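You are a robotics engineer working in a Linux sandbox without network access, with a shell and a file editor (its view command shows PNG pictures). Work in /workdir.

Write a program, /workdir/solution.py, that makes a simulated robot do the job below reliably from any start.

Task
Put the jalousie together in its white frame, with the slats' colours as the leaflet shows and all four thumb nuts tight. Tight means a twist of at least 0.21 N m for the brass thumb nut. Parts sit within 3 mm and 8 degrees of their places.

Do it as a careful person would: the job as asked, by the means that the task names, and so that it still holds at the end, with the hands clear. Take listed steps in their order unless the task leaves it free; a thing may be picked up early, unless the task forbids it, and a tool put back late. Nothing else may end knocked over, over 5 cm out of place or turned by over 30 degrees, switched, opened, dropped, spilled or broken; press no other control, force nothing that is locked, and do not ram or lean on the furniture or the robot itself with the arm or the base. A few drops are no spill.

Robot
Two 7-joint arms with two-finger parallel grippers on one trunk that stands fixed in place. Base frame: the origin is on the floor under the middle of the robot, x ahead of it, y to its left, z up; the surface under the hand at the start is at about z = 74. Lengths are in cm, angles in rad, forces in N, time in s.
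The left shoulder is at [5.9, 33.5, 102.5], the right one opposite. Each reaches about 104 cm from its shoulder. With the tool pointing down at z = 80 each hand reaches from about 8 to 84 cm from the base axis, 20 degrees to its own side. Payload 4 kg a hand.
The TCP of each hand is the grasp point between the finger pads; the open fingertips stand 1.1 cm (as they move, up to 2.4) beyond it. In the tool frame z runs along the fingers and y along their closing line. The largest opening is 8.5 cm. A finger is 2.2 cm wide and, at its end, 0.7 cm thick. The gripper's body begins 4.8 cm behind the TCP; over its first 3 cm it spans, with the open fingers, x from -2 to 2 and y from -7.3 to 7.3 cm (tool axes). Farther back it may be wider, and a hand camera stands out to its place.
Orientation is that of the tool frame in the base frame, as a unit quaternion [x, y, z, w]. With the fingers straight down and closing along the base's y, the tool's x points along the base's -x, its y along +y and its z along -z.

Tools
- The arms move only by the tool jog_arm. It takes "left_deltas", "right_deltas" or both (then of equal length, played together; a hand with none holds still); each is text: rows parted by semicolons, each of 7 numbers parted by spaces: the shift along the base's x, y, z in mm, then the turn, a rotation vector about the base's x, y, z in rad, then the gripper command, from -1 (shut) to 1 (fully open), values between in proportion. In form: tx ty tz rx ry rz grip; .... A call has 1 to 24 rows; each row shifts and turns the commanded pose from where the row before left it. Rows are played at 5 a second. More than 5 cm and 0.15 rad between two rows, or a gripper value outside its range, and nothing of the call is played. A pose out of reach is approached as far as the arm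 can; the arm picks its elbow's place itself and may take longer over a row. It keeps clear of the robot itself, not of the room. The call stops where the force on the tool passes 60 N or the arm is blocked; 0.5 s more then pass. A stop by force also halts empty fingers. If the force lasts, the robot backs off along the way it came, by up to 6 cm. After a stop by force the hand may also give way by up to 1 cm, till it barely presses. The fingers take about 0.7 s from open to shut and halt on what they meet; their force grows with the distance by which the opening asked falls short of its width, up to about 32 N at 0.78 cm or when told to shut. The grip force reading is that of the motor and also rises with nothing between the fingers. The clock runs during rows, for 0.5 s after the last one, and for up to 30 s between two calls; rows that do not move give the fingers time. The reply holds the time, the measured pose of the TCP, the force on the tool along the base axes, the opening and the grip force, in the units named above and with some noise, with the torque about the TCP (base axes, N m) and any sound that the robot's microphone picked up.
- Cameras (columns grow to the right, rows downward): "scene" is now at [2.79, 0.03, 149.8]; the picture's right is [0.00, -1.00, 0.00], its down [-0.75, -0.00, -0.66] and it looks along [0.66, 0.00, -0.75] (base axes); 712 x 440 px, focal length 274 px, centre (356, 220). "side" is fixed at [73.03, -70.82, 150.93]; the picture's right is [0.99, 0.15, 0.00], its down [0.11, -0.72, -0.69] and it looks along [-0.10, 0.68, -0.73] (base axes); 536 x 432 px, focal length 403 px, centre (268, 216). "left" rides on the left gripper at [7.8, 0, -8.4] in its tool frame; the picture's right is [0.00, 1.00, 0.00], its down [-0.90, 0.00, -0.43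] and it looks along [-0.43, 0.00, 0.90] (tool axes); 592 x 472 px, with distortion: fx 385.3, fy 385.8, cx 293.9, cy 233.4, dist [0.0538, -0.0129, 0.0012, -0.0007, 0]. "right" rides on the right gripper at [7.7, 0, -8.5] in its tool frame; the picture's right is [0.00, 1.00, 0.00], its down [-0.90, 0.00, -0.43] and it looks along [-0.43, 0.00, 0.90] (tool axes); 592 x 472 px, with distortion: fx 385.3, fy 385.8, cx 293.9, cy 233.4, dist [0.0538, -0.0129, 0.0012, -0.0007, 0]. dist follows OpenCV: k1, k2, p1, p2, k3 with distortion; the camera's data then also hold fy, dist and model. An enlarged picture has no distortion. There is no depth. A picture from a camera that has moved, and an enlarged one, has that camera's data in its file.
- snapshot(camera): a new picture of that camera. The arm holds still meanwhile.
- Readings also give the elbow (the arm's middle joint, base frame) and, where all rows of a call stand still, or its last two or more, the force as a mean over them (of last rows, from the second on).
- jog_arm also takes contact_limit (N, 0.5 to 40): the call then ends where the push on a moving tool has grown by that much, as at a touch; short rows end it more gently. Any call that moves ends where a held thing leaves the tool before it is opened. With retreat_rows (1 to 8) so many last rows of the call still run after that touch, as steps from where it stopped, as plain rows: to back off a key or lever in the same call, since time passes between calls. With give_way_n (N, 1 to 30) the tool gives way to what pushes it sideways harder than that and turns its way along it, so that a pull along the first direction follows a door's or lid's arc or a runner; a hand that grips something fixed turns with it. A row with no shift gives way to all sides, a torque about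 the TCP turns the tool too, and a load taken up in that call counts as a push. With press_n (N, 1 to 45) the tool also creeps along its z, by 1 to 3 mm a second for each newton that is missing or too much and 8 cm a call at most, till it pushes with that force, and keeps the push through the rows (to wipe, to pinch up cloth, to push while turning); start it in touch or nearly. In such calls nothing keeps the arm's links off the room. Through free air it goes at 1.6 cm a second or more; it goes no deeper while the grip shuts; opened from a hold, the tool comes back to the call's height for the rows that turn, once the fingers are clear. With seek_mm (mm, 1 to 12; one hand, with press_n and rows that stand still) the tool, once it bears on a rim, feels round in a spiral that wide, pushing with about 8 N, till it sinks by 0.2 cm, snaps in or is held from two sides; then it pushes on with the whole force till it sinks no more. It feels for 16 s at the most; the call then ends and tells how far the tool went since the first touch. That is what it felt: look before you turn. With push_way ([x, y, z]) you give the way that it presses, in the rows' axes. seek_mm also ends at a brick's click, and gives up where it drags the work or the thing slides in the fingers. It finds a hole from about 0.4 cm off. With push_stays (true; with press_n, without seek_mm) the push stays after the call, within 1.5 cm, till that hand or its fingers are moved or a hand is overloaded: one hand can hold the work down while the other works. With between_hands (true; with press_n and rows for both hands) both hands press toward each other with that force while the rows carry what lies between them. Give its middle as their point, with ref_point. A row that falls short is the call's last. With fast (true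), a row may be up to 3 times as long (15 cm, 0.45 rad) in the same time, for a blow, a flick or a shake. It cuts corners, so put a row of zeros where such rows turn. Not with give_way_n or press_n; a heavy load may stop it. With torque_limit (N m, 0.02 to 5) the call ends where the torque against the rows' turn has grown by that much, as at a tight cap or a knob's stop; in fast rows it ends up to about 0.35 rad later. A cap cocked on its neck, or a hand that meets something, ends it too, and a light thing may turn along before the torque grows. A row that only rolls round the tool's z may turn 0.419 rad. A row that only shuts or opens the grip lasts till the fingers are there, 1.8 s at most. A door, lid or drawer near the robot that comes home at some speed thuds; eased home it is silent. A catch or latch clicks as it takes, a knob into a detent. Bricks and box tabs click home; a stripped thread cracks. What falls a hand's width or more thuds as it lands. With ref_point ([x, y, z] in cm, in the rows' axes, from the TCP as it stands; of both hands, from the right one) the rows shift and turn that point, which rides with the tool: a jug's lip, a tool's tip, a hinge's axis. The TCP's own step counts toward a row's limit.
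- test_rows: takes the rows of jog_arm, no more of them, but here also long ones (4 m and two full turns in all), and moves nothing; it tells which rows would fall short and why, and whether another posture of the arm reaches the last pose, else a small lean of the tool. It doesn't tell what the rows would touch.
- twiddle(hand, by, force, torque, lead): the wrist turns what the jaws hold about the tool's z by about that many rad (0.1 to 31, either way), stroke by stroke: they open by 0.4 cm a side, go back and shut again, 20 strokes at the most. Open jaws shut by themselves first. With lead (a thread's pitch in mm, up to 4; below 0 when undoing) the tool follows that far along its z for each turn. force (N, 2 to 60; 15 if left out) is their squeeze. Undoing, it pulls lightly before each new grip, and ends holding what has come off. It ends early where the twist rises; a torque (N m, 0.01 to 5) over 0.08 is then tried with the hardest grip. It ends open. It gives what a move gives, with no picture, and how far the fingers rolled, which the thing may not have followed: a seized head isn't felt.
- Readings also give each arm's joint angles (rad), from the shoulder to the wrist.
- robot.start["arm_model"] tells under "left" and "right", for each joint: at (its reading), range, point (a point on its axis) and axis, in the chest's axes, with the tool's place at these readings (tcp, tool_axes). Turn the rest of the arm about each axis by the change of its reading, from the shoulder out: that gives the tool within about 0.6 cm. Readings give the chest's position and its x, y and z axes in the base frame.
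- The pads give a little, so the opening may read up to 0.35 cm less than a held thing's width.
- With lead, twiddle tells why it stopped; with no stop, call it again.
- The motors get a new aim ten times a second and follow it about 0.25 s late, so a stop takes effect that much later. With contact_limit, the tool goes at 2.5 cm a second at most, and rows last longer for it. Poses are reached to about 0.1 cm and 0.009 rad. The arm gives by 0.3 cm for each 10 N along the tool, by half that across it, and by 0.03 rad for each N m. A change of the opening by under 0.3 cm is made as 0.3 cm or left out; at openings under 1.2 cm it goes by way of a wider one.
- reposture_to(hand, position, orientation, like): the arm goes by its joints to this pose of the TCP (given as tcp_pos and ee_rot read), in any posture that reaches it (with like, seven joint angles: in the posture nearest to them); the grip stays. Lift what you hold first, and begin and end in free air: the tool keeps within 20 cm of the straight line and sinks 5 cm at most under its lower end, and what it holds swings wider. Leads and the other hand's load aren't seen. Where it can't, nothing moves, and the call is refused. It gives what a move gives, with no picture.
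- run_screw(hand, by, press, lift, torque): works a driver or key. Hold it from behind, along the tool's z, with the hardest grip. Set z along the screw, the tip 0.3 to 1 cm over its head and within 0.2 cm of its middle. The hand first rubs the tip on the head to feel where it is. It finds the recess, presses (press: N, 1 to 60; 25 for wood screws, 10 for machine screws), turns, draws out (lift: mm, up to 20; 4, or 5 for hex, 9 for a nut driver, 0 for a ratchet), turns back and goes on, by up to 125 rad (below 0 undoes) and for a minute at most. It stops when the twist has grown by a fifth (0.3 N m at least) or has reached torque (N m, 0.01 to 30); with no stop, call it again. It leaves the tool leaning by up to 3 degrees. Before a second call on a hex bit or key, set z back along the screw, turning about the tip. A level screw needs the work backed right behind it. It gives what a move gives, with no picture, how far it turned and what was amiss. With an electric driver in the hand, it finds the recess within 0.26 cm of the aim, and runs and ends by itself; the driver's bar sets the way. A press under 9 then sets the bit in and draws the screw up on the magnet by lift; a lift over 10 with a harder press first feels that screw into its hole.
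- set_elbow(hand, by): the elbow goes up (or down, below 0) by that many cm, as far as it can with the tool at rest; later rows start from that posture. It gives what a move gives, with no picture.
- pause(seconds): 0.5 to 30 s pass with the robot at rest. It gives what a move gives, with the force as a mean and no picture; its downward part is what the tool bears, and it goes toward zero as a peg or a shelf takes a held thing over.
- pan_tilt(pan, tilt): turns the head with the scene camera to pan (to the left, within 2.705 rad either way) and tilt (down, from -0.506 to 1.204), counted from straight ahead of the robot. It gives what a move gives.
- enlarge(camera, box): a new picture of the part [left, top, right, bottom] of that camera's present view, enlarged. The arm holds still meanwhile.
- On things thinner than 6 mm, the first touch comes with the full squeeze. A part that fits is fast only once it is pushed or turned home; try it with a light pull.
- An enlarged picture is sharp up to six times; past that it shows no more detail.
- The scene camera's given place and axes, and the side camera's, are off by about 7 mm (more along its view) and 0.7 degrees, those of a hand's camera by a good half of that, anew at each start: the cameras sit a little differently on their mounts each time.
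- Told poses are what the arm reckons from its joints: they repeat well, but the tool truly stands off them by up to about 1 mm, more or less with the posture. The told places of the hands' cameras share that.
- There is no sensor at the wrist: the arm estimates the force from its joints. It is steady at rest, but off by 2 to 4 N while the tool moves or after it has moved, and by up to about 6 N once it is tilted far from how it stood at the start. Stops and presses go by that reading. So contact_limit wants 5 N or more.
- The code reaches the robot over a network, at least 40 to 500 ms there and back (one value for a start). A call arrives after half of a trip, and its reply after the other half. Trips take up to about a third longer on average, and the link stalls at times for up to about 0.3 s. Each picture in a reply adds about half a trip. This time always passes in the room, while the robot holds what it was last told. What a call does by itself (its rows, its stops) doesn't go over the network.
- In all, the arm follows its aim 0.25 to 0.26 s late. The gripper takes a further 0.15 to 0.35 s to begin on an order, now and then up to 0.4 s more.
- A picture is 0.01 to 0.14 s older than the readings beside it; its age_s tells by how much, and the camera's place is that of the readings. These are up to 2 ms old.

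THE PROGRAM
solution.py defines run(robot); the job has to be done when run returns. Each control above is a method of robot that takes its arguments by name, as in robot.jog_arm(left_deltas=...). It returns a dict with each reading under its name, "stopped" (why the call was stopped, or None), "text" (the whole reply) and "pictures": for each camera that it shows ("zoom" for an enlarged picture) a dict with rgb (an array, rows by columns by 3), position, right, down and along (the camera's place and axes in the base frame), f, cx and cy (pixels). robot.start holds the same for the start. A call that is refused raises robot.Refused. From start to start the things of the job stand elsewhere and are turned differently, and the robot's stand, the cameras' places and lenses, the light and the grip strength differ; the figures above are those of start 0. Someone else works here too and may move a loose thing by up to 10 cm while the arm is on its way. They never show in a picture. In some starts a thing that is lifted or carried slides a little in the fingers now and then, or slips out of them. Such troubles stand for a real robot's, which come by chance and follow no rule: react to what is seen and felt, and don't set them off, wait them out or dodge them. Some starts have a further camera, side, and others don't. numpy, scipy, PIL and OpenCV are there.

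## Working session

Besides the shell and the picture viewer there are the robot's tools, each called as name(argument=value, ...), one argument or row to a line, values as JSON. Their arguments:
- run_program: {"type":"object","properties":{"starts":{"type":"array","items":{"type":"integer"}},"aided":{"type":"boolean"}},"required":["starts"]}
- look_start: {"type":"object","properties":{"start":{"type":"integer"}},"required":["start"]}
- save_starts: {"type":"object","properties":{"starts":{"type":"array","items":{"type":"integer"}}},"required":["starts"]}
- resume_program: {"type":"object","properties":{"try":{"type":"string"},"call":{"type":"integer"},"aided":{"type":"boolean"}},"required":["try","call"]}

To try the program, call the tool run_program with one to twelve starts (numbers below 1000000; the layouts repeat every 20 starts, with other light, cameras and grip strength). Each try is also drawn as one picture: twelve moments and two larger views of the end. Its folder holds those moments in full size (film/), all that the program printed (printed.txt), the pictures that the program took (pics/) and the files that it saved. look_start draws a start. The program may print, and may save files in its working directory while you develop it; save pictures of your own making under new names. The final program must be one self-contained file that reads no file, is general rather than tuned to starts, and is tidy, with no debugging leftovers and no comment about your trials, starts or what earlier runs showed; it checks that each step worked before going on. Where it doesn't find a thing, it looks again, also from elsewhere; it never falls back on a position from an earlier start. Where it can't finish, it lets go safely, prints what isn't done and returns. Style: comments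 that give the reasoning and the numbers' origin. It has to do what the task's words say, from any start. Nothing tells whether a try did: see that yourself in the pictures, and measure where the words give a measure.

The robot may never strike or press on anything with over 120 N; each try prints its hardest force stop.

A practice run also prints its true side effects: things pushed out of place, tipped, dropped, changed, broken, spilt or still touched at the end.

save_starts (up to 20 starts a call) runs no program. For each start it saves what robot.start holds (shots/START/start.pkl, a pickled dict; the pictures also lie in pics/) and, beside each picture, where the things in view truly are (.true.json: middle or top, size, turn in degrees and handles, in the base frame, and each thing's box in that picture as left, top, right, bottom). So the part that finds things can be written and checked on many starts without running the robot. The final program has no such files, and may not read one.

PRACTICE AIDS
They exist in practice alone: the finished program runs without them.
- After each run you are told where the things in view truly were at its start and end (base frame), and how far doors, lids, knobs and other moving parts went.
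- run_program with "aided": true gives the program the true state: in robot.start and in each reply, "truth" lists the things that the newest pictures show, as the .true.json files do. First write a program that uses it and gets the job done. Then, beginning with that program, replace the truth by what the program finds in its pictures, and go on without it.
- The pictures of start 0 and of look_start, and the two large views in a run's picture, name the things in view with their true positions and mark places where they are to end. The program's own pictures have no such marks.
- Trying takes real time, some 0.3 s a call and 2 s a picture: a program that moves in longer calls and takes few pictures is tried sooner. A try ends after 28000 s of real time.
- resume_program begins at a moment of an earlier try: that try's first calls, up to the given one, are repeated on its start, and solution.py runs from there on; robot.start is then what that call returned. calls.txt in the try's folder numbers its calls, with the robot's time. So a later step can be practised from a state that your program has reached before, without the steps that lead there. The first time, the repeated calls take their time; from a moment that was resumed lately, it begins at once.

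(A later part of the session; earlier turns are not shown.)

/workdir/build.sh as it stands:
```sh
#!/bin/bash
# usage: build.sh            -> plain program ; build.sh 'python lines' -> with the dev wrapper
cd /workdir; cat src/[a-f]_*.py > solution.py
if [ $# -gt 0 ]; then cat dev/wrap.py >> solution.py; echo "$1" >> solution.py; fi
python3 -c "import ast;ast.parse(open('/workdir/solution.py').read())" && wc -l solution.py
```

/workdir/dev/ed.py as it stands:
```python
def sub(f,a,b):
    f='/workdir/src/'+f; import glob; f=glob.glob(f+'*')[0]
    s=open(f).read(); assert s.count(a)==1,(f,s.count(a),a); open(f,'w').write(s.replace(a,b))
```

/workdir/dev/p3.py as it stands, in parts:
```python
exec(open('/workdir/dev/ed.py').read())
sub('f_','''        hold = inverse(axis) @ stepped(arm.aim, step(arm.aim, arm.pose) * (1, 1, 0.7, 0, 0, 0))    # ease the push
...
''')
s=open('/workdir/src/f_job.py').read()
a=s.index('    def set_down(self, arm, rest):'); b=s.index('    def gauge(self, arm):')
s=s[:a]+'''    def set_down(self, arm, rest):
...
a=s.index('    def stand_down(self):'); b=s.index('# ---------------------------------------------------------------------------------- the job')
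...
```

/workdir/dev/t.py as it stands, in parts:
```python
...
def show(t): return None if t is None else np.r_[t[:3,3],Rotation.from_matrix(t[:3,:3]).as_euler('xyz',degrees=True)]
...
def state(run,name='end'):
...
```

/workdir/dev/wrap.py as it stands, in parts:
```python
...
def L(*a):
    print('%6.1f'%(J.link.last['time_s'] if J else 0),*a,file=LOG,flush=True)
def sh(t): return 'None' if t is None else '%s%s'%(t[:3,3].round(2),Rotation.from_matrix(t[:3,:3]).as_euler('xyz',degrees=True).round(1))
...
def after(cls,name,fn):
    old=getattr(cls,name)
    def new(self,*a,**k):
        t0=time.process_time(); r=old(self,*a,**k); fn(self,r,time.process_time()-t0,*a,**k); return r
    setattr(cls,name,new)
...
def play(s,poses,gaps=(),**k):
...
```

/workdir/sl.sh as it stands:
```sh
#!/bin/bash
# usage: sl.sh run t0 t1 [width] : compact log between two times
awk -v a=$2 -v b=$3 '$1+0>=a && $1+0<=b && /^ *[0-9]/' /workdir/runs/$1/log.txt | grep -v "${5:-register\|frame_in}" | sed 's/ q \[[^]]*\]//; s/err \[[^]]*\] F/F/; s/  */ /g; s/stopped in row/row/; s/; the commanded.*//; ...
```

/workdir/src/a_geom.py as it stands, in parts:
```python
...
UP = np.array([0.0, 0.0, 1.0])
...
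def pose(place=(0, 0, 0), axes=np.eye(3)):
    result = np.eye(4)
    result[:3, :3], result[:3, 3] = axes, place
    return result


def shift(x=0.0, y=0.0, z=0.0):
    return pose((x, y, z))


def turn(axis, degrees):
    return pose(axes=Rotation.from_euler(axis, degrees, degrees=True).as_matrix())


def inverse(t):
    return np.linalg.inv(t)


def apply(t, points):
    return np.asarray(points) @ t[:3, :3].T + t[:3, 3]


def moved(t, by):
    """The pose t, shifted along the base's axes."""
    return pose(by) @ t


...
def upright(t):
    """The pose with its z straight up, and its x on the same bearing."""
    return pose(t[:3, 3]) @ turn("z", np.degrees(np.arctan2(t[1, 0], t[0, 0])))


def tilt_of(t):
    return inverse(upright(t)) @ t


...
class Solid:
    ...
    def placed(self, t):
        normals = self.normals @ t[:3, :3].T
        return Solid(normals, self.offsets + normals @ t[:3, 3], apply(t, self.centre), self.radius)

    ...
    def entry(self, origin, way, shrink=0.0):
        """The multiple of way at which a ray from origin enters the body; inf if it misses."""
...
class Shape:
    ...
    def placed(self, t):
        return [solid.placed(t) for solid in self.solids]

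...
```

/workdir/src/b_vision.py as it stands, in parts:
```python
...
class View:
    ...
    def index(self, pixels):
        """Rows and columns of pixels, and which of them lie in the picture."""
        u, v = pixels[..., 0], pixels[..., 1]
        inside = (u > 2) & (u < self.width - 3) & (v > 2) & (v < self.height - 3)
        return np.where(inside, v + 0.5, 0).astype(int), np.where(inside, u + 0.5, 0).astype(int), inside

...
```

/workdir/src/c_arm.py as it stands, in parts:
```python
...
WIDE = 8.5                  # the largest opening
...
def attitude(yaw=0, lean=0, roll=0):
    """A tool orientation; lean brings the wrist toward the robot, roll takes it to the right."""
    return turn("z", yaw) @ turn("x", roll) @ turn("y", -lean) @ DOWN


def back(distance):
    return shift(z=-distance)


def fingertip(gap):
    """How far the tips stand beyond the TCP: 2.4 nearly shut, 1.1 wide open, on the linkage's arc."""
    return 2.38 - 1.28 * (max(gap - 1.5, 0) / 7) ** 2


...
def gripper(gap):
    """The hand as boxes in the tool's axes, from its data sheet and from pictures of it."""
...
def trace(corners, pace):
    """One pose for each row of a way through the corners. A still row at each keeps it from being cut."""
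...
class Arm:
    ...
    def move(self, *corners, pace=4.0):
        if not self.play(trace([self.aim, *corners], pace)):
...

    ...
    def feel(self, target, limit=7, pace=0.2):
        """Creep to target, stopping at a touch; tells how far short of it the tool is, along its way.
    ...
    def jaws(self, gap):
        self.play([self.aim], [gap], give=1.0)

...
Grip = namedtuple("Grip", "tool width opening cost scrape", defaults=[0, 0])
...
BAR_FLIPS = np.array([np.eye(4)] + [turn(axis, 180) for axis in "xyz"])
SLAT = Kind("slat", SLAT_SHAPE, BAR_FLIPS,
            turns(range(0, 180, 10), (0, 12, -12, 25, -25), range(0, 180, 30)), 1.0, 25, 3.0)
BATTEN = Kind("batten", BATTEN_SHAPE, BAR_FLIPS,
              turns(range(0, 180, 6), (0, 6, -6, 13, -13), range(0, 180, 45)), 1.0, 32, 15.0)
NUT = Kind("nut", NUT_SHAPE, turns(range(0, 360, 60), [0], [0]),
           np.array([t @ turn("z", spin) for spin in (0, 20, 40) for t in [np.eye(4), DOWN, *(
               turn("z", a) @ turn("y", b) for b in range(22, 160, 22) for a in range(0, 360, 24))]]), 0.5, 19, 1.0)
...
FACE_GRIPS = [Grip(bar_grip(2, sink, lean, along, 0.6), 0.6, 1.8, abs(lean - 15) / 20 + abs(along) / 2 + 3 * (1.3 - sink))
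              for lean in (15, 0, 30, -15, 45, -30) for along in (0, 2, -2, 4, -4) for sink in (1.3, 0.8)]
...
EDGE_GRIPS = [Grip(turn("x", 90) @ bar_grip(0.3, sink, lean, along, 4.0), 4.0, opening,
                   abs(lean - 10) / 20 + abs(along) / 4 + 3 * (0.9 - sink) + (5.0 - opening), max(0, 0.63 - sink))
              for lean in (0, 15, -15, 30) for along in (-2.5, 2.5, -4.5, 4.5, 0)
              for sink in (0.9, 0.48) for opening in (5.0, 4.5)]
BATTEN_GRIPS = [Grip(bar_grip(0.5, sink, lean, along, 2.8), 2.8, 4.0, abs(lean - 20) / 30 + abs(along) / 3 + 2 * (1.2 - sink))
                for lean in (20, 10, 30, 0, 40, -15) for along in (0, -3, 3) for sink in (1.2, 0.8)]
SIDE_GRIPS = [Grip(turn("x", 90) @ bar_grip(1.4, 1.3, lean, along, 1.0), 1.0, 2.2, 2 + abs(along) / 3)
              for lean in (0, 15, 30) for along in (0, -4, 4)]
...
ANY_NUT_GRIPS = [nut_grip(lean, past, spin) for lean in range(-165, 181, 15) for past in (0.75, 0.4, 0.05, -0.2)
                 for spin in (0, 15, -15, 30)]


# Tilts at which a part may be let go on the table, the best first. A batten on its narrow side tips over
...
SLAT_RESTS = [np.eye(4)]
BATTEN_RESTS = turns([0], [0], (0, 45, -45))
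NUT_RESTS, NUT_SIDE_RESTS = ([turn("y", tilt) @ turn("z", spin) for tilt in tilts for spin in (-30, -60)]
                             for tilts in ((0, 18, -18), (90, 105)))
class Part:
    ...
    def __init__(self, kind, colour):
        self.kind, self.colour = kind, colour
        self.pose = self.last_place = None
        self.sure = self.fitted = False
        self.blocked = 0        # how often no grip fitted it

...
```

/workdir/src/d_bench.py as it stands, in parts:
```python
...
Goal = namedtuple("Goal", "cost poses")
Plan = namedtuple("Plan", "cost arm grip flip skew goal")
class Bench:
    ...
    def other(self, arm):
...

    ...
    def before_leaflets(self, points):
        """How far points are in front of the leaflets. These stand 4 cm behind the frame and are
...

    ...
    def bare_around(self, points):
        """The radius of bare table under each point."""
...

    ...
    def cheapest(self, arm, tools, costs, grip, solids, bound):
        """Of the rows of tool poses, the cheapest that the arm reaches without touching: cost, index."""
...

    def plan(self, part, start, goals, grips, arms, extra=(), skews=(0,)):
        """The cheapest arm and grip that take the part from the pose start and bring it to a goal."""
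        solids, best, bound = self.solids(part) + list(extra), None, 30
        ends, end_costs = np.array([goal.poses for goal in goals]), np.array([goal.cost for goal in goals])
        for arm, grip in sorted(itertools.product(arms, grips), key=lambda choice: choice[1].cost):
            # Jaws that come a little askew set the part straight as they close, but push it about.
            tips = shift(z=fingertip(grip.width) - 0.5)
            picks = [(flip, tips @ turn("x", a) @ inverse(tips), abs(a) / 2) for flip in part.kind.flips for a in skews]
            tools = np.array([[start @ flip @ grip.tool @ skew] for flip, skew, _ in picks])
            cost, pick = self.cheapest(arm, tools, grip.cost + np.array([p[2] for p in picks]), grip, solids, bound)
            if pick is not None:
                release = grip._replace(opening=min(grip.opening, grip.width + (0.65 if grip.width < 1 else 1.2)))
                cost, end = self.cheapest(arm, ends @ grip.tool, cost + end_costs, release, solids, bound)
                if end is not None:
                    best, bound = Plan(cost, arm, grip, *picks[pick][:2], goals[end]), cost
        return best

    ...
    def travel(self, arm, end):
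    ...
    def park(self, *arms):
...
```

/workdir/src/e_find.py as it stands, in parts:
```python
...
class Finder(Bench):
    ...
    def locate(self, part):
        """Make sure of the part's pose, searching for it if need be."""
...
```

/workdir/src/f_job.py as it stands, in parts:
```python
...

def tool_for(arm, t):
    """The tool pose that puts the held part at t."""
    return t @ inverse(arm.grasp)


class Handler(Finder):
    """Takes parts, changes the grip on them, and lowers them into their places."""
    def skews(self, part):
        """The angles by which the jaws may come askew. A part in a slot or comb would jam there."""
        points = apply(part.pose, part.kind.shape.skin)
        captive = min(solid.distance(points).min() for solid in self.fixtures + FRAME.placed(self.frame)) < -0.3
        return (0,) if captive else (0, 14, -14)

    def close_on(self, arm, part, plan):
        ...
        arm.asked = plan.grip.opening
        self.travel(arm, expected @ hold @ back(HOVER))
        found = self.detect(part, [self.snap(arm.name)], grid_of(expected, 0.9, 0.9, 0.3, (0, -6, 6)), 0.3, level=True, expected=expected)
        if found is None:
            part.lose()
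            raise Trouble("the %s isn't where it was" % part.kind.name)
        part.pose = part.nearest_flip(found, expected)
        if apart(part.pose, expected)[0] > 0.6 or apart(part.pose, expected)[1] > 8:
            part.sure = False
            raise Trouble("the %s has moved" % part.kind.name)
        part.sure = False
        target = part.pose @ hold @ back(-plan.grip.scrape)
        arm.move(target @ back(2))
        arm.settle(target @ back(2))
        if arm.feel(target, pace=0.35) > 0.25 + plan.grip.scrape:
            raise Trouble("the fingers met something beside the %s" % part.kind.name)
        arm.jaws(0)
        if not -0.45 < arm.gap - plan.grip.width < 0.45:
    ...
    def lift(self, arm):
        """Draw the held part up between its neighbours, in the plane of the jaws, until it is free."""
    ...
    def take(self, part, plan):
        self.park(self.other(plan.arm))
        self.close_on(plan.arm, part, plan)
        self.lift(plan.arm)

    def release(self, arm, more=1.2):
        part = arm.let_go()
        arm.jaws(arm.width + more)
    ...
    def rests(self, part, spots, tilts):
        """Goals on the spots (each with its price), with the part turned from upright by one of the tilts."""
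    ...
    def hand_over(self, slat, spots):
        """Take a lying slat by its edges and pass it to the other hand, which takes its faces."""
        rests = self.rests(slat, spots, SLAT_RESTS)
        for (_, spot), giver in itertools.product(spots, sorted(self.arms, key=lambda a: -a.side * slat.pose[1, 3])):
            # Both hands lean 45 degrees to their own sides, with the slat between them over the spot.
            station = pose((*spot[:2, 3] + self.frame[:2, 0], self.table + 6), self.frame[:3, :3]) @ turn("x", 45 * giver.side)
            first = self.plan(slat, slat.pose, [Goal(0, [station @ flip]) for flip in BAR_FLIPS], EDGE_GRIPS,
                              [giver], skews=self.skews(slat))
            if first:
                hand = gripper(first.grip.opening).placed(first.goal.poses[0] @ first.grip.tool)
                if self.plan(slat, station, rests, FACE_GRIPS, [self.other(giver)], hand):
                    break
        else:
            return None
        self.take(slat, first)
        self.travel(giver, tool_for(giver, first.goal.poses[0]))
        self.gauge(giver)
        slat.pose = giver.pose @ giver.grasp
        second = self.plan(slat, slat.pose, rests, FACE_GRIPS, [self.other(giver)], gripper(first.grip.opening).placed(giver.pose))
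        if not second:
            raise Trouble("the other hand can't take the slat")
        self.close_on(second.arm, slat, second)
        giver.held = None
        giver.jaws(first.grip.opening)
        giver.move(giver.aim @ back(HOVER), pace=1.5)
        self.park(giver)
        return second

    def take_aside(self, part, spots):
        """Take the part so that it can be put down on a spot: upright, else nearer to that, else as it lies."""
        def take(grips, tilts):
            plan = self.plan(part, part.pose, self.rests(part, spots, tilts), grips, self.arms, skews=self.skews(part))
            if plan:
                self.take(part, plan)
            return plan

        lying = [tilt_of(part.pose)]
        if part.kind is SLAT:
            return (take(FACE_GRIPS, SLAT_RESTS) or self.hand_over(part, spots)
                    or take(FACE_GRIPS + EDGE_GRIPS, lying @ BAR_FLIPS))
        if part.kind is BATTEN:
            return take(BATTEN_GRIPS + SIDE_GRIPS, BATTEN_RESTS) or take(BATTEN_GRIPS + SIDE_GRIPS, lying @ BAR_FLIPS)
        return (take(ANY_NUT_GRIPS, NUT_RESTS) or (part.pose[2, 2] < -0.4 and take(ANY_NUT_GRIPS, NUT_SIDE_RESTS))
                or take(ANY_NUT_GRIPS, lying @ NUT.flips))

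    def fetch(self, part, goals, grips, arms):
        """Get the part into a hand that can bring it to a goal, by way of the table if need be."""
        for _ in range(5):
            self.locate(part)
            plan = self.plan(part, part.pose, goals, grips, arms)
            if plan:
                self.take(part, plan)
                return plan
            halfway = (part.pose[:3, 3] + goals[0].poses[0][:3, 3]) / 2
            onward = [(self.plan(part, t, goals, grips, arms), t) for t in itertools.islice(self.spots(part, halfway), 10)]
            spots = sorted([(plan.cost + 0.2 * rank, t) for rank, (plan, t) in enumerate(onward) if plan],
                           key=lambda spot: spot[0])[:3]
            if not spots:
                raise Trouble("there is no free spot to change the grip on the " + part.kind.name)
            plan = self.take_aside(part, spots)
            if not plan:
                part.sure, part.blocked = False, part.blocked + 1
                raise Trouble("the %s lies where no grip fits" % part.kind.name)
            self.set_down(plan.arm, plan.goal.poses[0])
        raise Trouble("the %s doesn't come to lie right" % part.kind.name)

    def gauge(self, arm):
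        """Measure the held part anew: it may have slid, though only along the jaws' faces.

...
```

View /workdir/view/a.png

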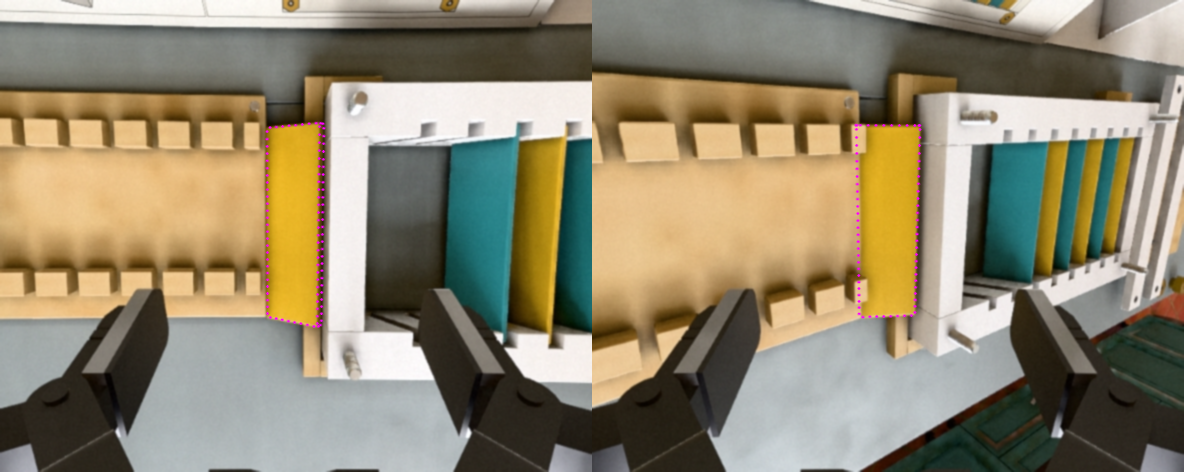

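```bash
cd /workdir && cat > dev/tmp.py <<'E'
exec(open('dev/ed.py').read())
sub('f_','''    def take_aside(self, part, spots):
        """Take the part so that it can be put down on a spot: upright, else nearer to that, else as it lies."""
        def take(grips, tilts):
            plan = self.plan(part, part.pose, self.rests(part, spots, tilts), grips, self.arms, skews=self.skews(part))
            if plan:
                self.take(part, plan)
            return plan

        lying = [tilt_of(part.pose)]
        if part.kind is SLAT:
            return (take(FACE_GRIPS, SLAT_RESTS) or self.hand_over(part, spots)
                    or take(FACE_GRIPS + EDGE_GRIPS, lying @ BAR_FLIPS))
        if part.kind is BATTEN:
            return take(BATTEN_GRIPS + SIDE_GRIPS, BATTEN_RESTS) or take(BATTEN_GRIPS + SIDE_GRIPS, lying @ BAR_FLIPS)
        return (take(ANY_NUT_GRIPS, NUT_RESTS) or (part.pose[2, 2] < -0.4 and take(ANY_NUT_GRIPS, NUT_SIDE_RESTS))
                or take(ANY_NUT_GRIPS, lying @ NUT.flips))
''','''    def take_aside(self, part, spots):
        """Take the part so that it can be put down on a spot: upright, else nearer to that, else as it lies."""
        def take(tilts, grips=ALL_GRIPS[part.kind.name]):
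            plan = self.plan(part, part.pose, self.rests(part, spots, tilts), grips, self.arms, skews=self.skews(part))
            if plan:
                self.take(part, plan)
            return plan

        if part.kind is SLAT:
            plan = take(SLAT_RESTS, FACE_GRIPS) or self.hand_over(part, spots)
        elif part.kind is BATTEN:
            plan = take(BATTEN_RESTS)
        else:
            plan = take(NUT_RESTS) or (part.pose[2, 2] < -0.4 and take(NUT_SIDE_RESTS))
        return plan or take(tilt_of(part.pose) @ part.kind.flips)

    def fingertip_on(self, part, points, ways, arms):
        """The arm and tool pose that best set the shut fingertips on one of the points, free to go the ways."""
        hands = [attitude(yaw, lean, roll) @ back(fingertip(0))
                 for yaw in (0, 45, -45, 90, -90) for lean in (15, 0, 30, 45) for roll in (0, 12, -12)]
        tools = np.array([[moved(t, point + way - apply(t, gripper(0).corners)[:, 2].min() * UP) for way in ways]
                          for point in points for t in hands])
        costs = np.arange(len(points)).repeat(len(hands))
        found = {arm: self.cheapest(arm, tools, costs, Grip(None, 0, 0), self.solids(part), 30) for arm in arms}
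        arm = min(arms, key=lambda a: found[a][0])
        return None if found[arm][1] is None else (arm, tools[found[arm][1], 0])

    def drag(self, part):
        """Draw a part that is hemmed in to where a grip fits, with the fingertips pressed on it."""
        shape, solids = part.kind.shape, self.solids(part)
        skin, own = apply(part.pose, shape.skin) + 0.2 * UP, shape.placed(part.pose)
        snug = min([0] + [solid.distance(skin).min() for solid in solids]) - 0.1
        above = apply(part.pose, np.outer((0, 0.6, -0.6), (max(0, shape.corners[:, 0].max() - 1.5), 0, 0))) + 5 * UP
        tops = above - np.min([solid.entry(above, -UP) for solid in own], axis=0).clip(0, 5)[:, None] * UP
        for distance, yaw in itertools.product((2, 4, 7, 10), range(0, 360, 30)):
            ways = np.outer(np.arange(distance + 1), (upright(part.pose) @ turn("z", yaw))[:3, 0])
            end, early = moved(part.pose, ways[-1]), moved(part.pose, ways[-2])
            if (min(solid.distance(skin + ways[:, None]).min() for solid in solids) > snug
                    and apply(inverse(self.frame), end[:3, 3])[0] > -15     # 5 cm from the table's edge
                    and self.plan(part, early, [Goal(0, [early])], ALL_GRIPS[part.kind.name], self.arms)):
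                touch = self.fingertip_on(part, tops, ways, self.arms)
                if touch:
                    break
        else:
            return
        arm, tool = touch
        self.park(self.other(arm))
        arm.jaws(0)
        self.travel(arm, moved(tool, 2 * UP))
        arm.feel(moved(tool, -0.5 * UP), limit=6)
        arm.play(trace([arm.aim, moved(arm.pose, -0.15 * UP), moved(arm.pose, ways[-1] - 0.15 * UP)], 0.4), contact_limit=20)
        arm.move(moved(arm.pose, 3 * UP), pace=1.0)
        arm.jaws(WIDE / 2)
        part.pose = end
''')
sub('f_','''                part.sure, part.blocked = False, part.blocked + 1
''','''                if part.blocked:        # a new look and the wait for its neighbours to go haven't helped
                    self.drag(part)
                part.sure, part.blocked = False, part.blocked + 1
''')
sub('c_','''                 for spin in (0, 15, -15, 30)]

''','''                 for spin in (0, 15, -15, 30)]
ALL_GRIPS = {"slat": FACE_GRIPS + EDGE_GRIPS, "batten": BATTEN_GRIPS + SIDE_GRIPS, "nut": ANY_NUT_GRIPS}
''')
E
python3 dev/tmp.py
cat > dev/q11.py <<'E'
exec(open('/workdir/dev/t.py').read())
j=state('018_start21','s07')
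p=[s for s in j.slats if not s.fitted and s.colour=='yellow'][0]
p.pose=shift(64.4,10.23,74.95)@turn('x',60)
class Done(Exception): pass
old=Handler.fingertip_on
def f(s,part,points,ways,arms):
    r=old(s,part,points,ways,arms); print(points,ways[-1],r and (r[0].name,show(r[1])),time.time()-t0)
    if r: raise Done
Handler.fingertip_on=f
t0=time.time()
try: j.drag(p)
except Done: pass
print(time.time()-t0)
E
python3 dev/q11.py; grep -n "^ *37[6-9]\b" runs/018_start21/calls.txt | cut -c1-120
```

```text
1.940054178237915
376:376 580.5 s jog_arm
377:377 580.6 s snapshot
378:378 588.4 s test_rows
379:379 591.9 s jog_arm
```

```bash
cd /workdir && awk '$2>697 && $2<702' runs/018_start21/calls.txt; cat > dev/q11.py <<'E'
exec(open('/workdir/dev/t.py').read())
j=state('018_start21','s07')
part=p=[s for s in j.slats if not s.fitted and s.colour=='yellow'][0]
p.pose=shift(64.4,10.23,74.95)@turn('x',60)
solids=j.solids(p); skin=apply(p.pose,p.kind.shape.skin)+0.2*UP
print(min(s.distance(skin).min() for s in solids))
for d in (2,4,6,7,9,10,12):
    e=moved(p.pose,(-d,0,0)); r=j.plan(p,e,[Goal(0,[e])],ALL_GRIPS['slat'],j.arms,skews=(0,14,-14)); r0=j.plan(p,e,[Goal(0,[e])],ALL_GRIPS['slat'],j.arms)
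    print(d,min(s.distance(skin+(-d,0,0)).min() for s in solids), r and (r.cost,show(r.grip.tool)),r0 and r0.cost)
E
python3 dev/q11.py
```

```text
450 698.0 s jog_arm
451 699.2 s jog_arm
452 699.3 s snapshot
453 699.5 s enlarge
454 700.4 s test_rows
-0.020569176932781374
2 -0.020569176932781374 None None
4 0.033558269373635596 None None
6 0.0844943972014569 None None
7 0.0841367711708827 None None
9 0.08440499069381424 None None
10 0.08404736466323826 None None
12 -0.020569176932781374 None None
```

```bash
cd /workdir && cat > dev/tmp.py <<'E'
exec(open('dev/ed.py').read())
sub('d_','''    def plan(self, part, start, goals, grips, arms, extra=(), skews=(0,)):
''','''    def pick(self, arm, part, start, grip, skews, solids, bound=30):
        """The cheapest way to set this grip on the part at the pose start: cost, flip, skew; or None."""
        # Jaws that come a little askew set the part straight as they close, but push it about.
        tips = shift(z=fingertip(grip.width) - 0.5)
        picks = [(flip, tips @ turn("x", a) @ inverse(tips), abs(a) / 2) for flip in part.kind.flips for a in skews]
        tools = np.array([[start @ flip @ grip.tool @ skew] for flip, skew, _ in picks])
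        cost, best = self.cheapest(arm, tools, grip.cost + np.array([p[2] for p in picks]), grip, solids, bound)
        return None if best is None else (cost, *picks[best][:2])

    def plan(self, part, start, goals, grips, arms, extra=(), skews=(0,)):
''')
sub('d_','''            # Jaws that come a little askew set the part straight as they close, but push it about.
            tips = shift(z=fingertip(grip.width) - 0.5)
            picks = [(flip, tips @ turn("x", a) @ inverse(tips), abs(a) / 2) for flip in part.kind.flips for a in skews]
            tools = np.array([[start @ flip @ grip.tool @ skew] for flip, skew, _ in picks])
            cost, pick = self.cheapest(arm, tools, grip.cost + np.array([p[2] for p in picks]), grip, solids, bound)
            if pick is not None:
                release = grip._replace(opening=min(grip.opening, grip.width + (0.65 if grip.width < 1 else 1.2)))
                cost, end = self.cheapest(arm, ends @ grip.tool, cost + end_costs, release, solids, bound)
                if end is not None:
                    best, bound = Plan(cost, arm, grip, *picks[pick][:2], goals[end]), cost
''','''            pick = self.pick(arm, part, start, grip, skews, solids, bound)
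            if pick:
                release = grip._replace(opening=min(grip.opening, grip.width + (0.65 if grip.width < 1 else 1.2)))
                cost, end = self.cheapest(arm, ends @ grip.tool, pick[0] + end_costs, release, solids, bound)
                if end is not None:
                    best, bound = Plan(cost, arm, grip, *pick[1:], goals[end]), cost
''')
sub('f_','''                    and self.plan(part, early, [Goal(0, [early])], ALL_GRIPS[part.kind.name], self.arms)):
''','''                    and any(self.pick(arm, part, early, grip, SKEWS, solids)
                            for arm in self.arms for grip in ALL_GRIPS[part.kind.name])):
''')
sub('f_','''        return (0,) if captive else (0, 14, -14)
''','''        return (0,) if captive else SKEWS
''')
sub('f_','''def tool_for(arm, t):
''','''SKEWS = (0, 14, -14)


def tool_for(arm, t):
''')
E
python3 dev/tmp.py
cat > dev/q11.py <<'E'
exec(open('/workdir/dev/t.py').read())
j=state('018_start21','s07')
part=p=[s for s in j.slats if not s.fitted and s.colour=='yellow'][0]
p.pose=shift(64.4,10.23,74.95)@turn('x',60)
solids=j.solids(p); skin=apply(p.pose,p.kind.shape.skin)+0.2*UP
for d in (2,4,6,7,8,9,10,12):
    e=moved(p.pose,(-d,0,0)); r=[(a.name,g.width,round(x[0],1)) for a in j.arms for g in ALL_GRIPS['slat'] for x in [j.pick(a,p,e,g,SKEWS,solids)] if x]
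    print(d,r[:6])
class Done(Exception): pass
old=Handler.fingertip_on
def f(s,part,points,ways,arms):
    r=old(s,part,points,ways,arms); print(points,ways[-1],r and (r[0].name,show(r[1])),time.time()-t0)
    if r: raise Done
Handler.fingertip_on=f
t0=time.time()
try: j.drag(p)
except Done: pass
print(time.time()-t0)
E
python3 dev/q11.py
```

```text
2 []
4 []
6 []
7 []
8 [('left', 0.6, np.float64(12.6)), ('left', 0.6, np.float64(14.1)), ('left', 0.6, np.float64(15.9)), ('left', 0.6, np.float64(17.2)), ('left', 0.6, np.float64(16.5))]
9 [('left', 0.6, np.float64(12.6)), ('left', 0.6, np.float64(14.1)), ('left', 0.6, np.float64(15.9)), ('left', 0.6, np.float64(17.2)), ('left', 0.6, np.float64(16.5))]
10 [('left', 0.6, np.float64(11.6)), ('left', 0.6, np.float64(12.7)), ('left', 0.6, np.float64(17.9)), ('left', 0.6, np.float64(15.6)), ('left', 0.6, np.float64(13.1)), ('left', 0.6, np.float64(14.2))]
12 [('left', 0.6, np.float64(10.6)), ('left', 0.6, np.float64(11.7)), ('left', 0.6, np.float64(12.8)), ('left', 0.6, np.float64(16.9)), ('left', 0.6, np.float64(14.6)), ('left', 0.6, np.float64(16.9))]
[[64.4  10.23 75.3 ]
 [67.46 10.23 75.3 ]
 [61.34 10.23 75.3 ]] [-10.   0.   0.] ('left', array([ 64.3 ,  11.  ,  77.87, 167.59, -14.66, -41.81])) 4.215179681777954
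4.21574592590332
```

```bash
cd /workdir && ./build.sh "RESUME='/workdir/runs/018_start21/s07.pkl'; ONLY=[7]"
```

```text
1996 solution.py
```

resume_program(
  try="018_start21",
  call=453,
  aided=true,
)

```text
start 21: the program ran to its end; ended at 890 s after 105 calls; force stops 0; side effects: none; picture: runs/019_start21/film.png
truly, at the start (base frame, cm): jalousie slat middle [65.5, 32.6, 76.8], turned -90.0 degrees; jalousie slat middle [65.5, 21.8, 76.8], turned -90.0 degrees; jalousie slat middle [65.5, 29.9, 76.8], turned -90.0 degrees; jalousie slat middle [65.5, 19.1, 76.8], turned -90.0 degrees; jalousie slat middle [65.5, 27.2, 76.8], turned -90.0 degrees; jalousie slat middle [65.5, 16.4, 76.8], turned -90.0 degrees; jalousie slat middle [65.5, 24.5, 76.8], turned -90.0 degrees; jalousie slat middle [65.5, 13.7, 76.8], turned -90.0 degrees; cover batten middle [62.2, -27.0, 76.3], turned 0.0 degrees; cover batten middle [62.2, -32.8, 76.3], turned 0.0 degrees; brass thumb nut middle [48.3, -37.5, 74.9], turned -177.0 degrees; brass thumb nut middle [46.5, -46.4, 74.9], turned 152.0 degrees; brass thumb nut middle [60.0, -47.4, 74.9], turned 87.0 degrees; brass thumb nut middle [62.7, -40.2, 75.7], turned 25.0 degrees; jalousie frame middle [64.0, -5.5, 77.3], turned -90.0 degrees
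truly, at the end (base frame, cm): jalousie slat middle [65.5, 32.6, 76.8], turned -90.0 degrees; jalousie slat middle [64.0, -4.3, 76.3], turned 90.0 degrees; jalousie slat middle [64.2, -1.6, 76.3], turned 90.0 degrees; jalousie slat middle [64.1, -9.7, 76.3], turned -90.0 degrees; jalousie slat middle [64.1, -7.0, 76.3], turned -90.0 degrees; jalousie slat middle [58.3, 10.2, 75.2], turned 89.0 degrees; jalousie slat middle [64.1, -12.4, 76.3], turned -90.0 degrees; jalousie slat middle [64.1, -15.1, 76.3], turned -90.0 degrees; cover batten middle [62.2, -27.0, 76.3], turned 0.0 degrees; cover batten middle [62.2, -32.8, 76.3], turned 0.0 degrees; brass thumb nut middle [48.3, -37.5, 74.9], turned -177.0 degrees; brass thumb nut middle [46.5, -46.4, 74.9], turned 152.0 degrees; brass thumb nut middle [60.0, -47.4, 74.9], turned 87.0 degrees; brass thumb nut middle [62.7, -40.2, 75.7], turned 25.0 degrees; trigger stick middle [53.0, -67.3, 80.7], turned -90.0 degrees; lever rest middle [53.0, -62.2, 78.3], turned -90.0 degrees
slat 7: the slat lies where no grip fits
slat 7: the slat lies where no grip fits
slat 7: the slat lies where no grip fits
slat 7: the slat lies where no grip fits
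slat 7: the jaws missed the slat
FAILED slat 7
NOT DONE t 890.0 pics 21
```

```bash
cd /workdir && ./sl.sh 019_start21 699 900 170 "register\|frame_in\|None$"
```

```text
 699.5 STEP 7 slat 7 call 378
 711.0 detect slat [64.41 10.08 74.88][53.1 2.2 -0.3] (0, [1, 2], [0.77, 1.0]) 2.4s TRUE [64.4, 10.2, 75.2] yaw 90.0 tilt 118 err [0.01 -0.12 -0.32]
 727.3 STOP row 13 (left hand): touch
 727.3 feel left short 0.52 F [-1.8 -0.2 0.9] 
 737.1 TROUBLE the slat lies where no grip fits
 744.6 frame [64.11 -5.5 78.27][-0. -0. -0.1] (1, [3], [0.96, 0.99])
 750.9 detect slat [60.54 10.27 75.19][61. -6.9 -0. ] (2, [5, 6], [0.66, 1.0]) 2.9s TRUE [60.8, 10.2, 75.1] yaw 90.0 tilt 118 err [-0.26 0.07 0.09]
 774.7 STOP row 13 (right hand): touch
 774.7 feel right short 0.52 F [-1.7 0.6 -1.3] 
 779.9 TROUBLE the slat lies where no grip fits
 787.3 frame [64.11 -5.5 78.27][-0. -0. -0.1] (3, [7], [0.96, 0.98])
 793.1 detect slat [60.74 10.22 74.88][58.2 0.4 -0.3] (4, [9, 10], [0.89, 1.0]) 2.3s TRUE [60.8, 10.2, 75.1] yaw 90.0 tilt 118 err [-0.06 0.02 -0.22]
 807.8 STOP row 14 (left hand): touch
 807.8 feel left short 0.49 F [-1.5 1.2 -1.1] 
 815.6 TROUBLE the slat lies where no grip fits
 823.4 frame [64.11 -5.5 78.27][-0. -0. -0.1] (5, [11], [0.96, 0.99])
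 829.8 detect slat [58.67 10.2 75.03][58.9 0.2 -0.6] (6, [13, 14], [0.94, 1.0]) 2.1s TRUE [58.7, 10.2, 75.2] yaw 90.0 tilt 119 err [-0.03 -0. -0.17]
 843.9 STOP row 14 (left hand): touch
 843.9 feel left short 0.32 F [-0.2 -0.9 -2. ] 
 850.3 TROUBLE the slat lies where no grip fits
 858.6 frame [64.11 -5.5 78.27][-0. -0. -0.1] (7, [15], [0.96, 0.99])
 865.0 detect slat [57.98 10.23 75.01][59.3 0.4 -0.3] (8, [17, 18], [0.9, 1.0]) 2.1s TRUE [58.0, 10.2, 75.2] yaw 90.0 tilt 119 err [-0.02 0.03 -0.19]
 865.0 plan slat [58. 10.2 75. ] 0.2s left cost 13.9 w 4.0 grip [-4.5 -2.04 0. ][90. 0. 0.] skew 14 goal [50.61 -5.48 79.99][-135. -0. -0.1]
 870.8 detect slat [57.97 10.22 75. ][-120.5 0.2 -0.5] (9, [19], [1.0, 1.0]) 0.3s TRUE [58.0, 10.2, 75.2] yaw 90.0 tilt 119 err [-0.03 0.02 -0.2 ]
 877.4 feel left short 0.02 F [1.1 -1.4 -1.9] 
 879.1 NOT ARRIVED left [53.67 10.46 78.3 ][163.2 -0.5 -1.1] [53.44 10.86 76.9 ][163.4 0.1 -0.5] [-0.04 0.86 -0.52 1.66 0.19 0.6 -0.43] 'time_s: 879.1\nleft_tcp_pos: [53.
 879.1 TROUBLE the jaws missed the slat
 882.0 NOT ARRIVED left [53.92 10.59 79.4 ][163.7 -0.7 -1.2] [53.67 10.46 78.3 ][163.2 -0.5 -1.1] [-0.04 0.84 -0.52 1.65 0.19 0.64 -0.43] 'time_s: 882.0\nleft_tcp_pos: [5
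 883.8 NOT ARRIVED left [53.48 11.99 80.71][163.2 -0.2 -0.7] [53.89 11.71 83.24][163.7 -0.7 -1.2] [-0.09 0.81 -0.54 1.67 0.17 0.66 -0.41] 'time_s: 883.8\nleft_tcp_pos: [5
 890.0 frame [64.11 -5.5 78.27][-0. -0. -0.1] (10, [20], [0.96, 0.99])
 890.0 END call 461
```

View /workdir/runs/019_start21/film.png

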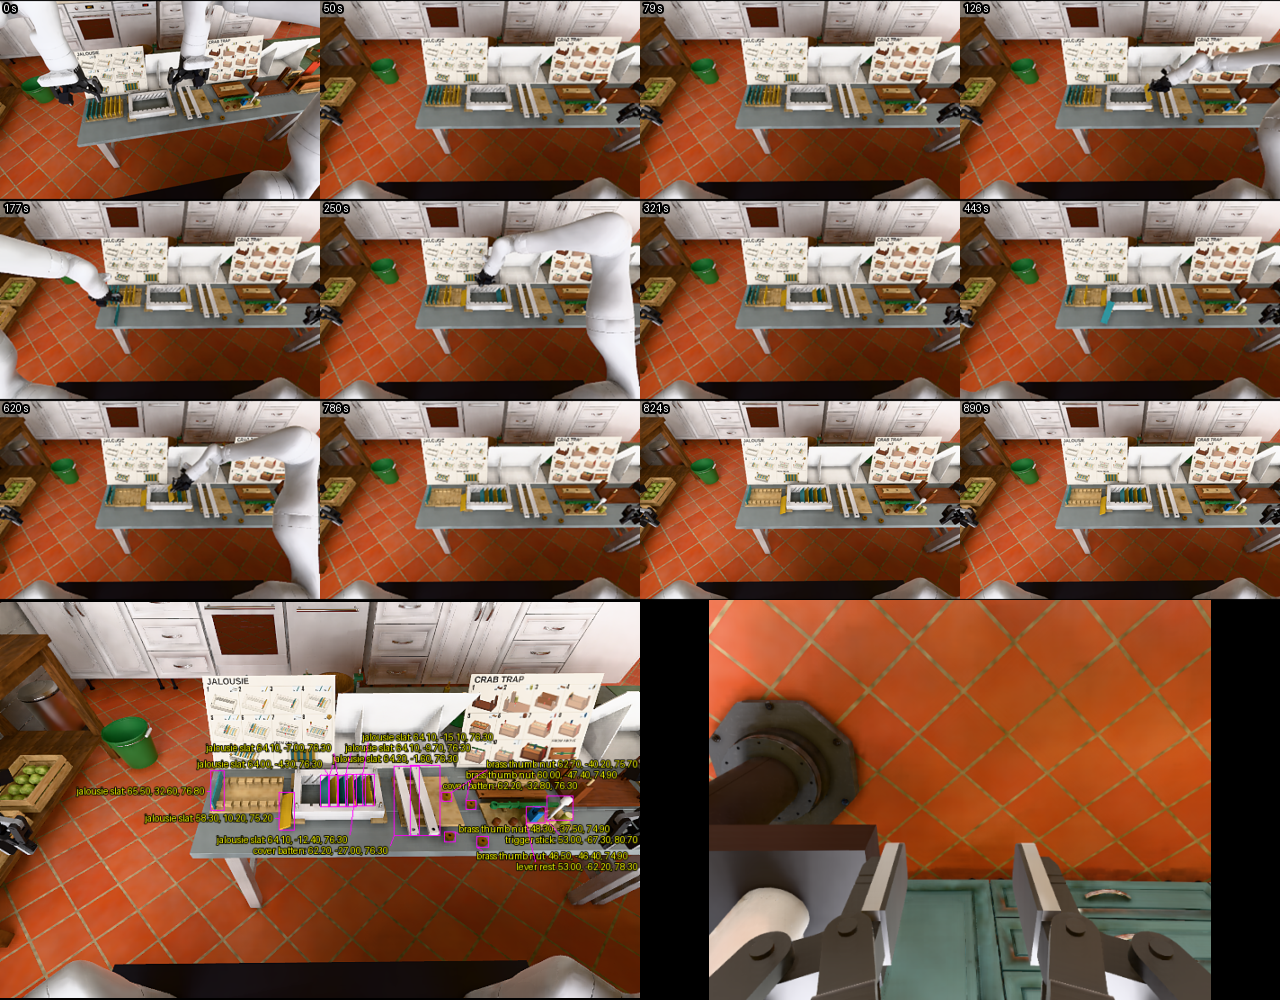

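```bash
cd /workdir && cat > dev/tmp.py <<'E'
exec(open('dev/ed.py').read())
s=open('src/f_job.py').read()
a=s.index('    def drag(self, part):'); b=s.index('    def fetch(self')
s=s[:a]+'''    def drag(self, part):
        """Draw a part that is hemmed in toward bare table, with the fingertips pressed on it."""
        shape, solids = part.kind.shape, self.solids(part)
        skin = apply(part.pose, shape.skin) + 0.2 * UP
        snug = min([0] + [solid.distance(skin).min() for solid in solids]) - 0.1
        above = apply(part.pose, np.outer((0, 0.6, -0.6), (max(0, shape.corners[:, 0].max() - 1.5), 0, 0))) + 5 * UP
        tops = above - np.outer(np.min([solid.entry(above, -UP) for solid in shape.placed(part.pose)], axis=0).clip(0, 5), UP)
        slides = [np.outer(np.arange(distance + 1), (upright(part.pose) @ turn("z", yaw))[:3, 0])
                  for distance in (2, 4, 7, 10, 14) for yaw in range(0, 360, 30)]
        for ways in sorted(slides, key=lambda ways: 0.1 * len(ways) - min(4, *self.bare_around(tops[:1] + ways[-1]))):
            end = moved(part.pose, ways[-1])
            x, y, _ = apply(inverse(self.frame), end[:3, 3])
            # It stays 5 cm from the table's edge, and among the things that are modelled.
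            if (x > -15.5 and abs(y) < 42 and self.before_leaflets(skin + ways[-1]).min() > 0
                    and min(solid.distance(skin + ways[:, None]).min() for solid in solids) > snug
                    and any(self.pick(arm, part, end, grip, SKEWS, solids) for arm in self.arms for grip in ALL_GRIPS[part.kind.name])):
                touch = self.fingertip_on(part, tops, ways, self.arms)
                if touch:
                    break
        else:
            return
        arm, tool = touch
        self.park(self.other(arm))
        arm.jaws(0)
        self.travel(arm, moved(tool, 2 * UP))
        arm.feel(moved(tool, -0.5 * UP), limit=6)
        part.pose, part.sure = end, False
        arm.play([arm.aim] * 3 + trace([arm.aim, moved(arm.aim, ways[-1])], 0.75), press_n=9, push_way=(-UP).tolist())
        arm.aim = arm.pose
        arm.move(moved(arm.aim, 3 * UP), pace=1.0)
        arm.jaws(WIDE / 2)

'''+s[b:]
open('src/f_job.py','w').write(s)
sub('f_','''                if part.blocked:        # a new look and the wait for its neighbours to go haven't helped
                    self.drag(part)
                part.sure, part.blocked = False, part.blocked + 1
''','''                part.sure, part.blocked = False, part.blocked + 1
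''')
sub('f_','''            self.locate(part)
            plan = self.plan(part, part.pose, goals, grips, arms)
''','''            self.locate(part)
            if part.blocked >= 2:       # neither a new look nor the wait for its neighbours to go has helped
                part.blocked = 1
                self.drag(part)
                self.locate(part)
            plan = self.plan(part, part.pose, goals, grips, arms)
''')
sub('f_','''        part.sure = False
        target = part.pose @ hold''','''        part.sure, part.blocked = False, part.blocked + 1
        target = part.pose @ hold''')
sub('f_','''        self.lift(plan.arm)

''','''        self.lift(plan.arm)
        part.blocked = 0

''')
sub('f_','''        giver.held = None
''','''        giver.held, slat.blocked = None, 0
''')
sub('c_','''# how often no grip fitted it''','''# how often in a row it couldn't be taken''')
E
python3 dev/tmp.py; cat >> dev/wrap.py <<'E'
after(Handler,'fingertip_on',lambda s,r,dt,part,points,ways,arms:L('  fingertip',r and (r[0].name,sh(r[1])),ways[-1]))
E
./build.sh "RESUME='/workdir/runs/018_start21/s07.pkl'; ONLY=[7]"
```

```text
2003 solution.py
```

resume_program(
  try="018_start21",
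  call=453,
  aided=true,
)

```text
start 21: the program ran to its end; ended at 849 s after 82 calls; force stops 0; side effects: none; picture: runs/020_start21/film.png
truly, at the start (base frame, cm): jalousie slat middle [65.5, 32.6, 76.8], turned -90.0 degrees; jalousie slat middle [65.5, 21.8, 76.8], turned -90.0 degrees; jalousie slat middle [65.5, 29.9, 76.8], turned -90.0 degrees; jalousie slat middle [65.5, 19.1, 76.8], turned -90.0 degrees; jalousie slat middle [65.5, 27.2, 76.8], turned -90.0 degrees; jalousie slat middle [65.5, 16.4, 76.8], turned -90.0 degrees; jalousie slat middle [65.5, 24.5, 76.8], turned -90.0 degrees; jalousie slat middle [65.5, 13.7, 76.8], turned -90.0 degrees; cover batten middle [62.2, -27.0, 76.3], turned 0.0 degrees; cover batten middle [62.2, -32.8, 76.3], turned 0.0 degrees; brass thumb nut middle [48.3, -37.5, 74.9], turned -177.0 degrees; brass thumb nut middle [46.5, -46.4, 74.9], turned 152.0 degrees; brass thumb nut middle [60.0, -47.4, 74.9], turned 87.0 degrees; brass thumb nut middle [62.7, -40.2, 75.7], turned 25.0 degrees; jalousie frame middle [64.0, -5.5, 77.3], turned -90.0 degrees
truly, at the end (base frame, cm): jalousie slat middle [65.5, 32.6, 76.8], turned -90.0 degrees; jalousie slat middle [64.0, -4.3, 76.3], turned 90.0 degrees; jalousie slat middle [64.2, -1.6, 76.3], turned 90.0 degrees; jalousie slat middle [64.1, -9.7, 76.3], turned -90.0 degrees; jalousie slat middle [64.1, -7.0, 76.3], turned -90.0 degrees; jalousie slat middle [60.2, 10.2, 75.1], turned 90.0 degrees; jalousie slat middle [64.1, -12.4, 76.3], turned -90.0 degrees; jalousie slat middle [64.1, -15.1, 76.3], turned -90.0 degrees; cover batten middle [62.2, -27.0, 76.3], turned 0.0 degrees; cover batten middle [62.2, -32.8, 76.3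], turned 0.0 degrees; brass thumb nut middle [48.3, -37.5, 74.9], turned -177.0 degrees; brass thumb nut middle [46.5, -46.4, 74.9], turned 152.0 degrees; brass thumb nut middle [60.0, -47.4, 74.9], turned 87.0 degrees; brass thumb nut middle [62.7, -40.2, 75.7], turned 25.0 degrees; trigger stick middle [53.0, -67.3, 80.7], turned -90.0 degrees; lever rest middle [53.0, -62.2, 78.3], turned -90.0 degrees
slat 7: the slat lies where no grip fits
slat 7: the left arm stopped short (None)
slat 7: the slat lies where no grip fits
slat 7: the slat lies where no grip fits
slat 7: the left arm stopped short (None)
FAILED slat 7
NOT DONE t 848.6 pics 23
```

```bash
cd /workdir && ./sl.sh 020_start21 699 900 230 "register\|frame_in\|s None$"
```

```text
 699.5 STEP 7 slat 7 call 378
 710.8 detect slat [64.8 10.21 75.4 ][56.6 4.7 0. ] (0, [1, 2], [0.64, 1.0]) 3.4s TRUE [64.4, 10.2, 75.2] yaw 90.0 tilt 118 err [0.4 0.01 0.2 ]
 710.8 TROUBLE the slat lies where no grip fits
 722.9 frame [64.11 -5.5 78.27][-0. -0. -0.1] (1, [3], [0.95, 0.99])
 729.2 detect slat [64.43 10.23 74.91][58.6 0.2 -0.3] (2, [5, 6], [0.91, 1.0]) 3.3s TRUE [64.4, 10.2, 75.2] yaw 90.0 tilt 118 err [0.03 0.03 -0.29]
 729.2 fingertip ('left', '[64.43 10.73 77.73][168. 0. 0.]') [-14. 0.06 0. ]
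 740.7 STOP row 13 (left hand): touch
 740.7 feel left short 0.61 F [-1.7 -0.1 -0.5] 
 745.9 NOT ARRIVED left [50.65 10.69 76.36][167.7 -0.3 0.2] [50.33 10.78 77.84][168.1 -0.1 0. ] [0.11 0.82 -0.36 1.76 0.12 0.53 -0.45] 'time_s: 745.9\nleft_tcp_pos: [50.65, 10.69, 76.36]\nleft_ee_rot: [0.994, 0.001, 0.003, 0.107]\
 747.3 NOT ARRIVED left [50.36 10.68 78.71][167.8 0.4 0.1] [50.65 10.69 79.36][167.7 -0.3 0.2] [0.1 0.77 -0.37 1.75 0.1 0.59 -0.45] 'time_s: 747.3\nleft_tcp_pos: [50.36, 10.68, 78.71]\nleft_ee_rot: [0.994, 0.001, -0.003, 0.106]\nl
 747.3 TROUBLE the left arm stopped short (None)
 754.2 frame [64.11 -5.5 78.27][-0. -0. -0.1] (3, [7], [0.95, 0.99])
 760.6 detect slat None (4, [9, 10], [0.4, 0.67]) 4.0s 
 771.9 blobs slat 11 [[60.0, 11.0, 76.0]]
 778.0 detect slat [61.32 10.3 75.26][88.2 1.3 1. ] (5, [12, 13], [0.82, 1.0]) 7.8s TRUE [61.4, 10.1, 75.4] yaw 62.0 tilt 96 err [-0.08 0.2 -0.14]
 778.0 TROUBLE the slat lies where no grip fits
 794.9 frame [64.11 -5.5 78.27][-0. -0. -0.1] (6, [14], [0.95, 0.99])
 801.4 detect slat [61.37 10.24 75.25][86.5 1.9 0.7] (7, [16, 17], [0.84, 1.0]) 3.2s TRUE [61.4, 10.1, 75.4] yaw 62.0 tilt 96 err [-0.03 0.14 -0.15]
 801.4 TROUBLE the slat lies where no grip fits
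 815.4 frame [64.11 -5.5 78.27][-0. -0. -0.1] (8, [18], [0.95, 0.99])
 821.6 detect slat [61.36 10.29 75.3 ][86.4 1.2 1.2] (9, [20, 21], [0.77, 1.0]) 3.8s TRUE [61.4, 10.1, 75.4] yaw 62.0 tilt 96 err [-0.04 0.19 -0.1 ]
 821.6 fingertip ('left', '[61.26 11.06 78.18][167.6 -14.7 -41.8]') [-7. -0.15 0. ]
 836.2 feel left short 0.05 F [-0.7 -0.2 -0.1] 
 839.6 NOT ARRIVED left [55. 11.39 77.57][168.3 -15.5 -41.4] [54.22 10.99 77.62][167.6 -14.7 -41.8] [-0.14 0.9 -0.62 1.7 0.35 0.52 0.21] 'time_s: 839.6\nleft_tcp_pos: [55.0, 11.39, 77.57]\nleft_ee_rot: [0.917, -0.361, 0.09, 0.142]
 841.0 NOT ARRIVED left [54.26 11.06 79.9 ][167.7 -14.8 -41.6] [55. 11.39 80.57][168.3 -15.5 -41.4] [-0.15 0.86 -0.66 1.7 0.33 0.58 0.22] 'time_s: 841.0\nleft_tcp_pos: [54.26, 11.06, 79.9]\nleft_ee_rot: [0.917, -0.363, 0.082, 0.14
 841.0 TROUBLE the left arm stopped short (None)
 848.6 frame [64.11 -5.5 78.27][-0. -0. -0.1] (10, [22], [0.95, 0.99])
 848.6 END call 439
```

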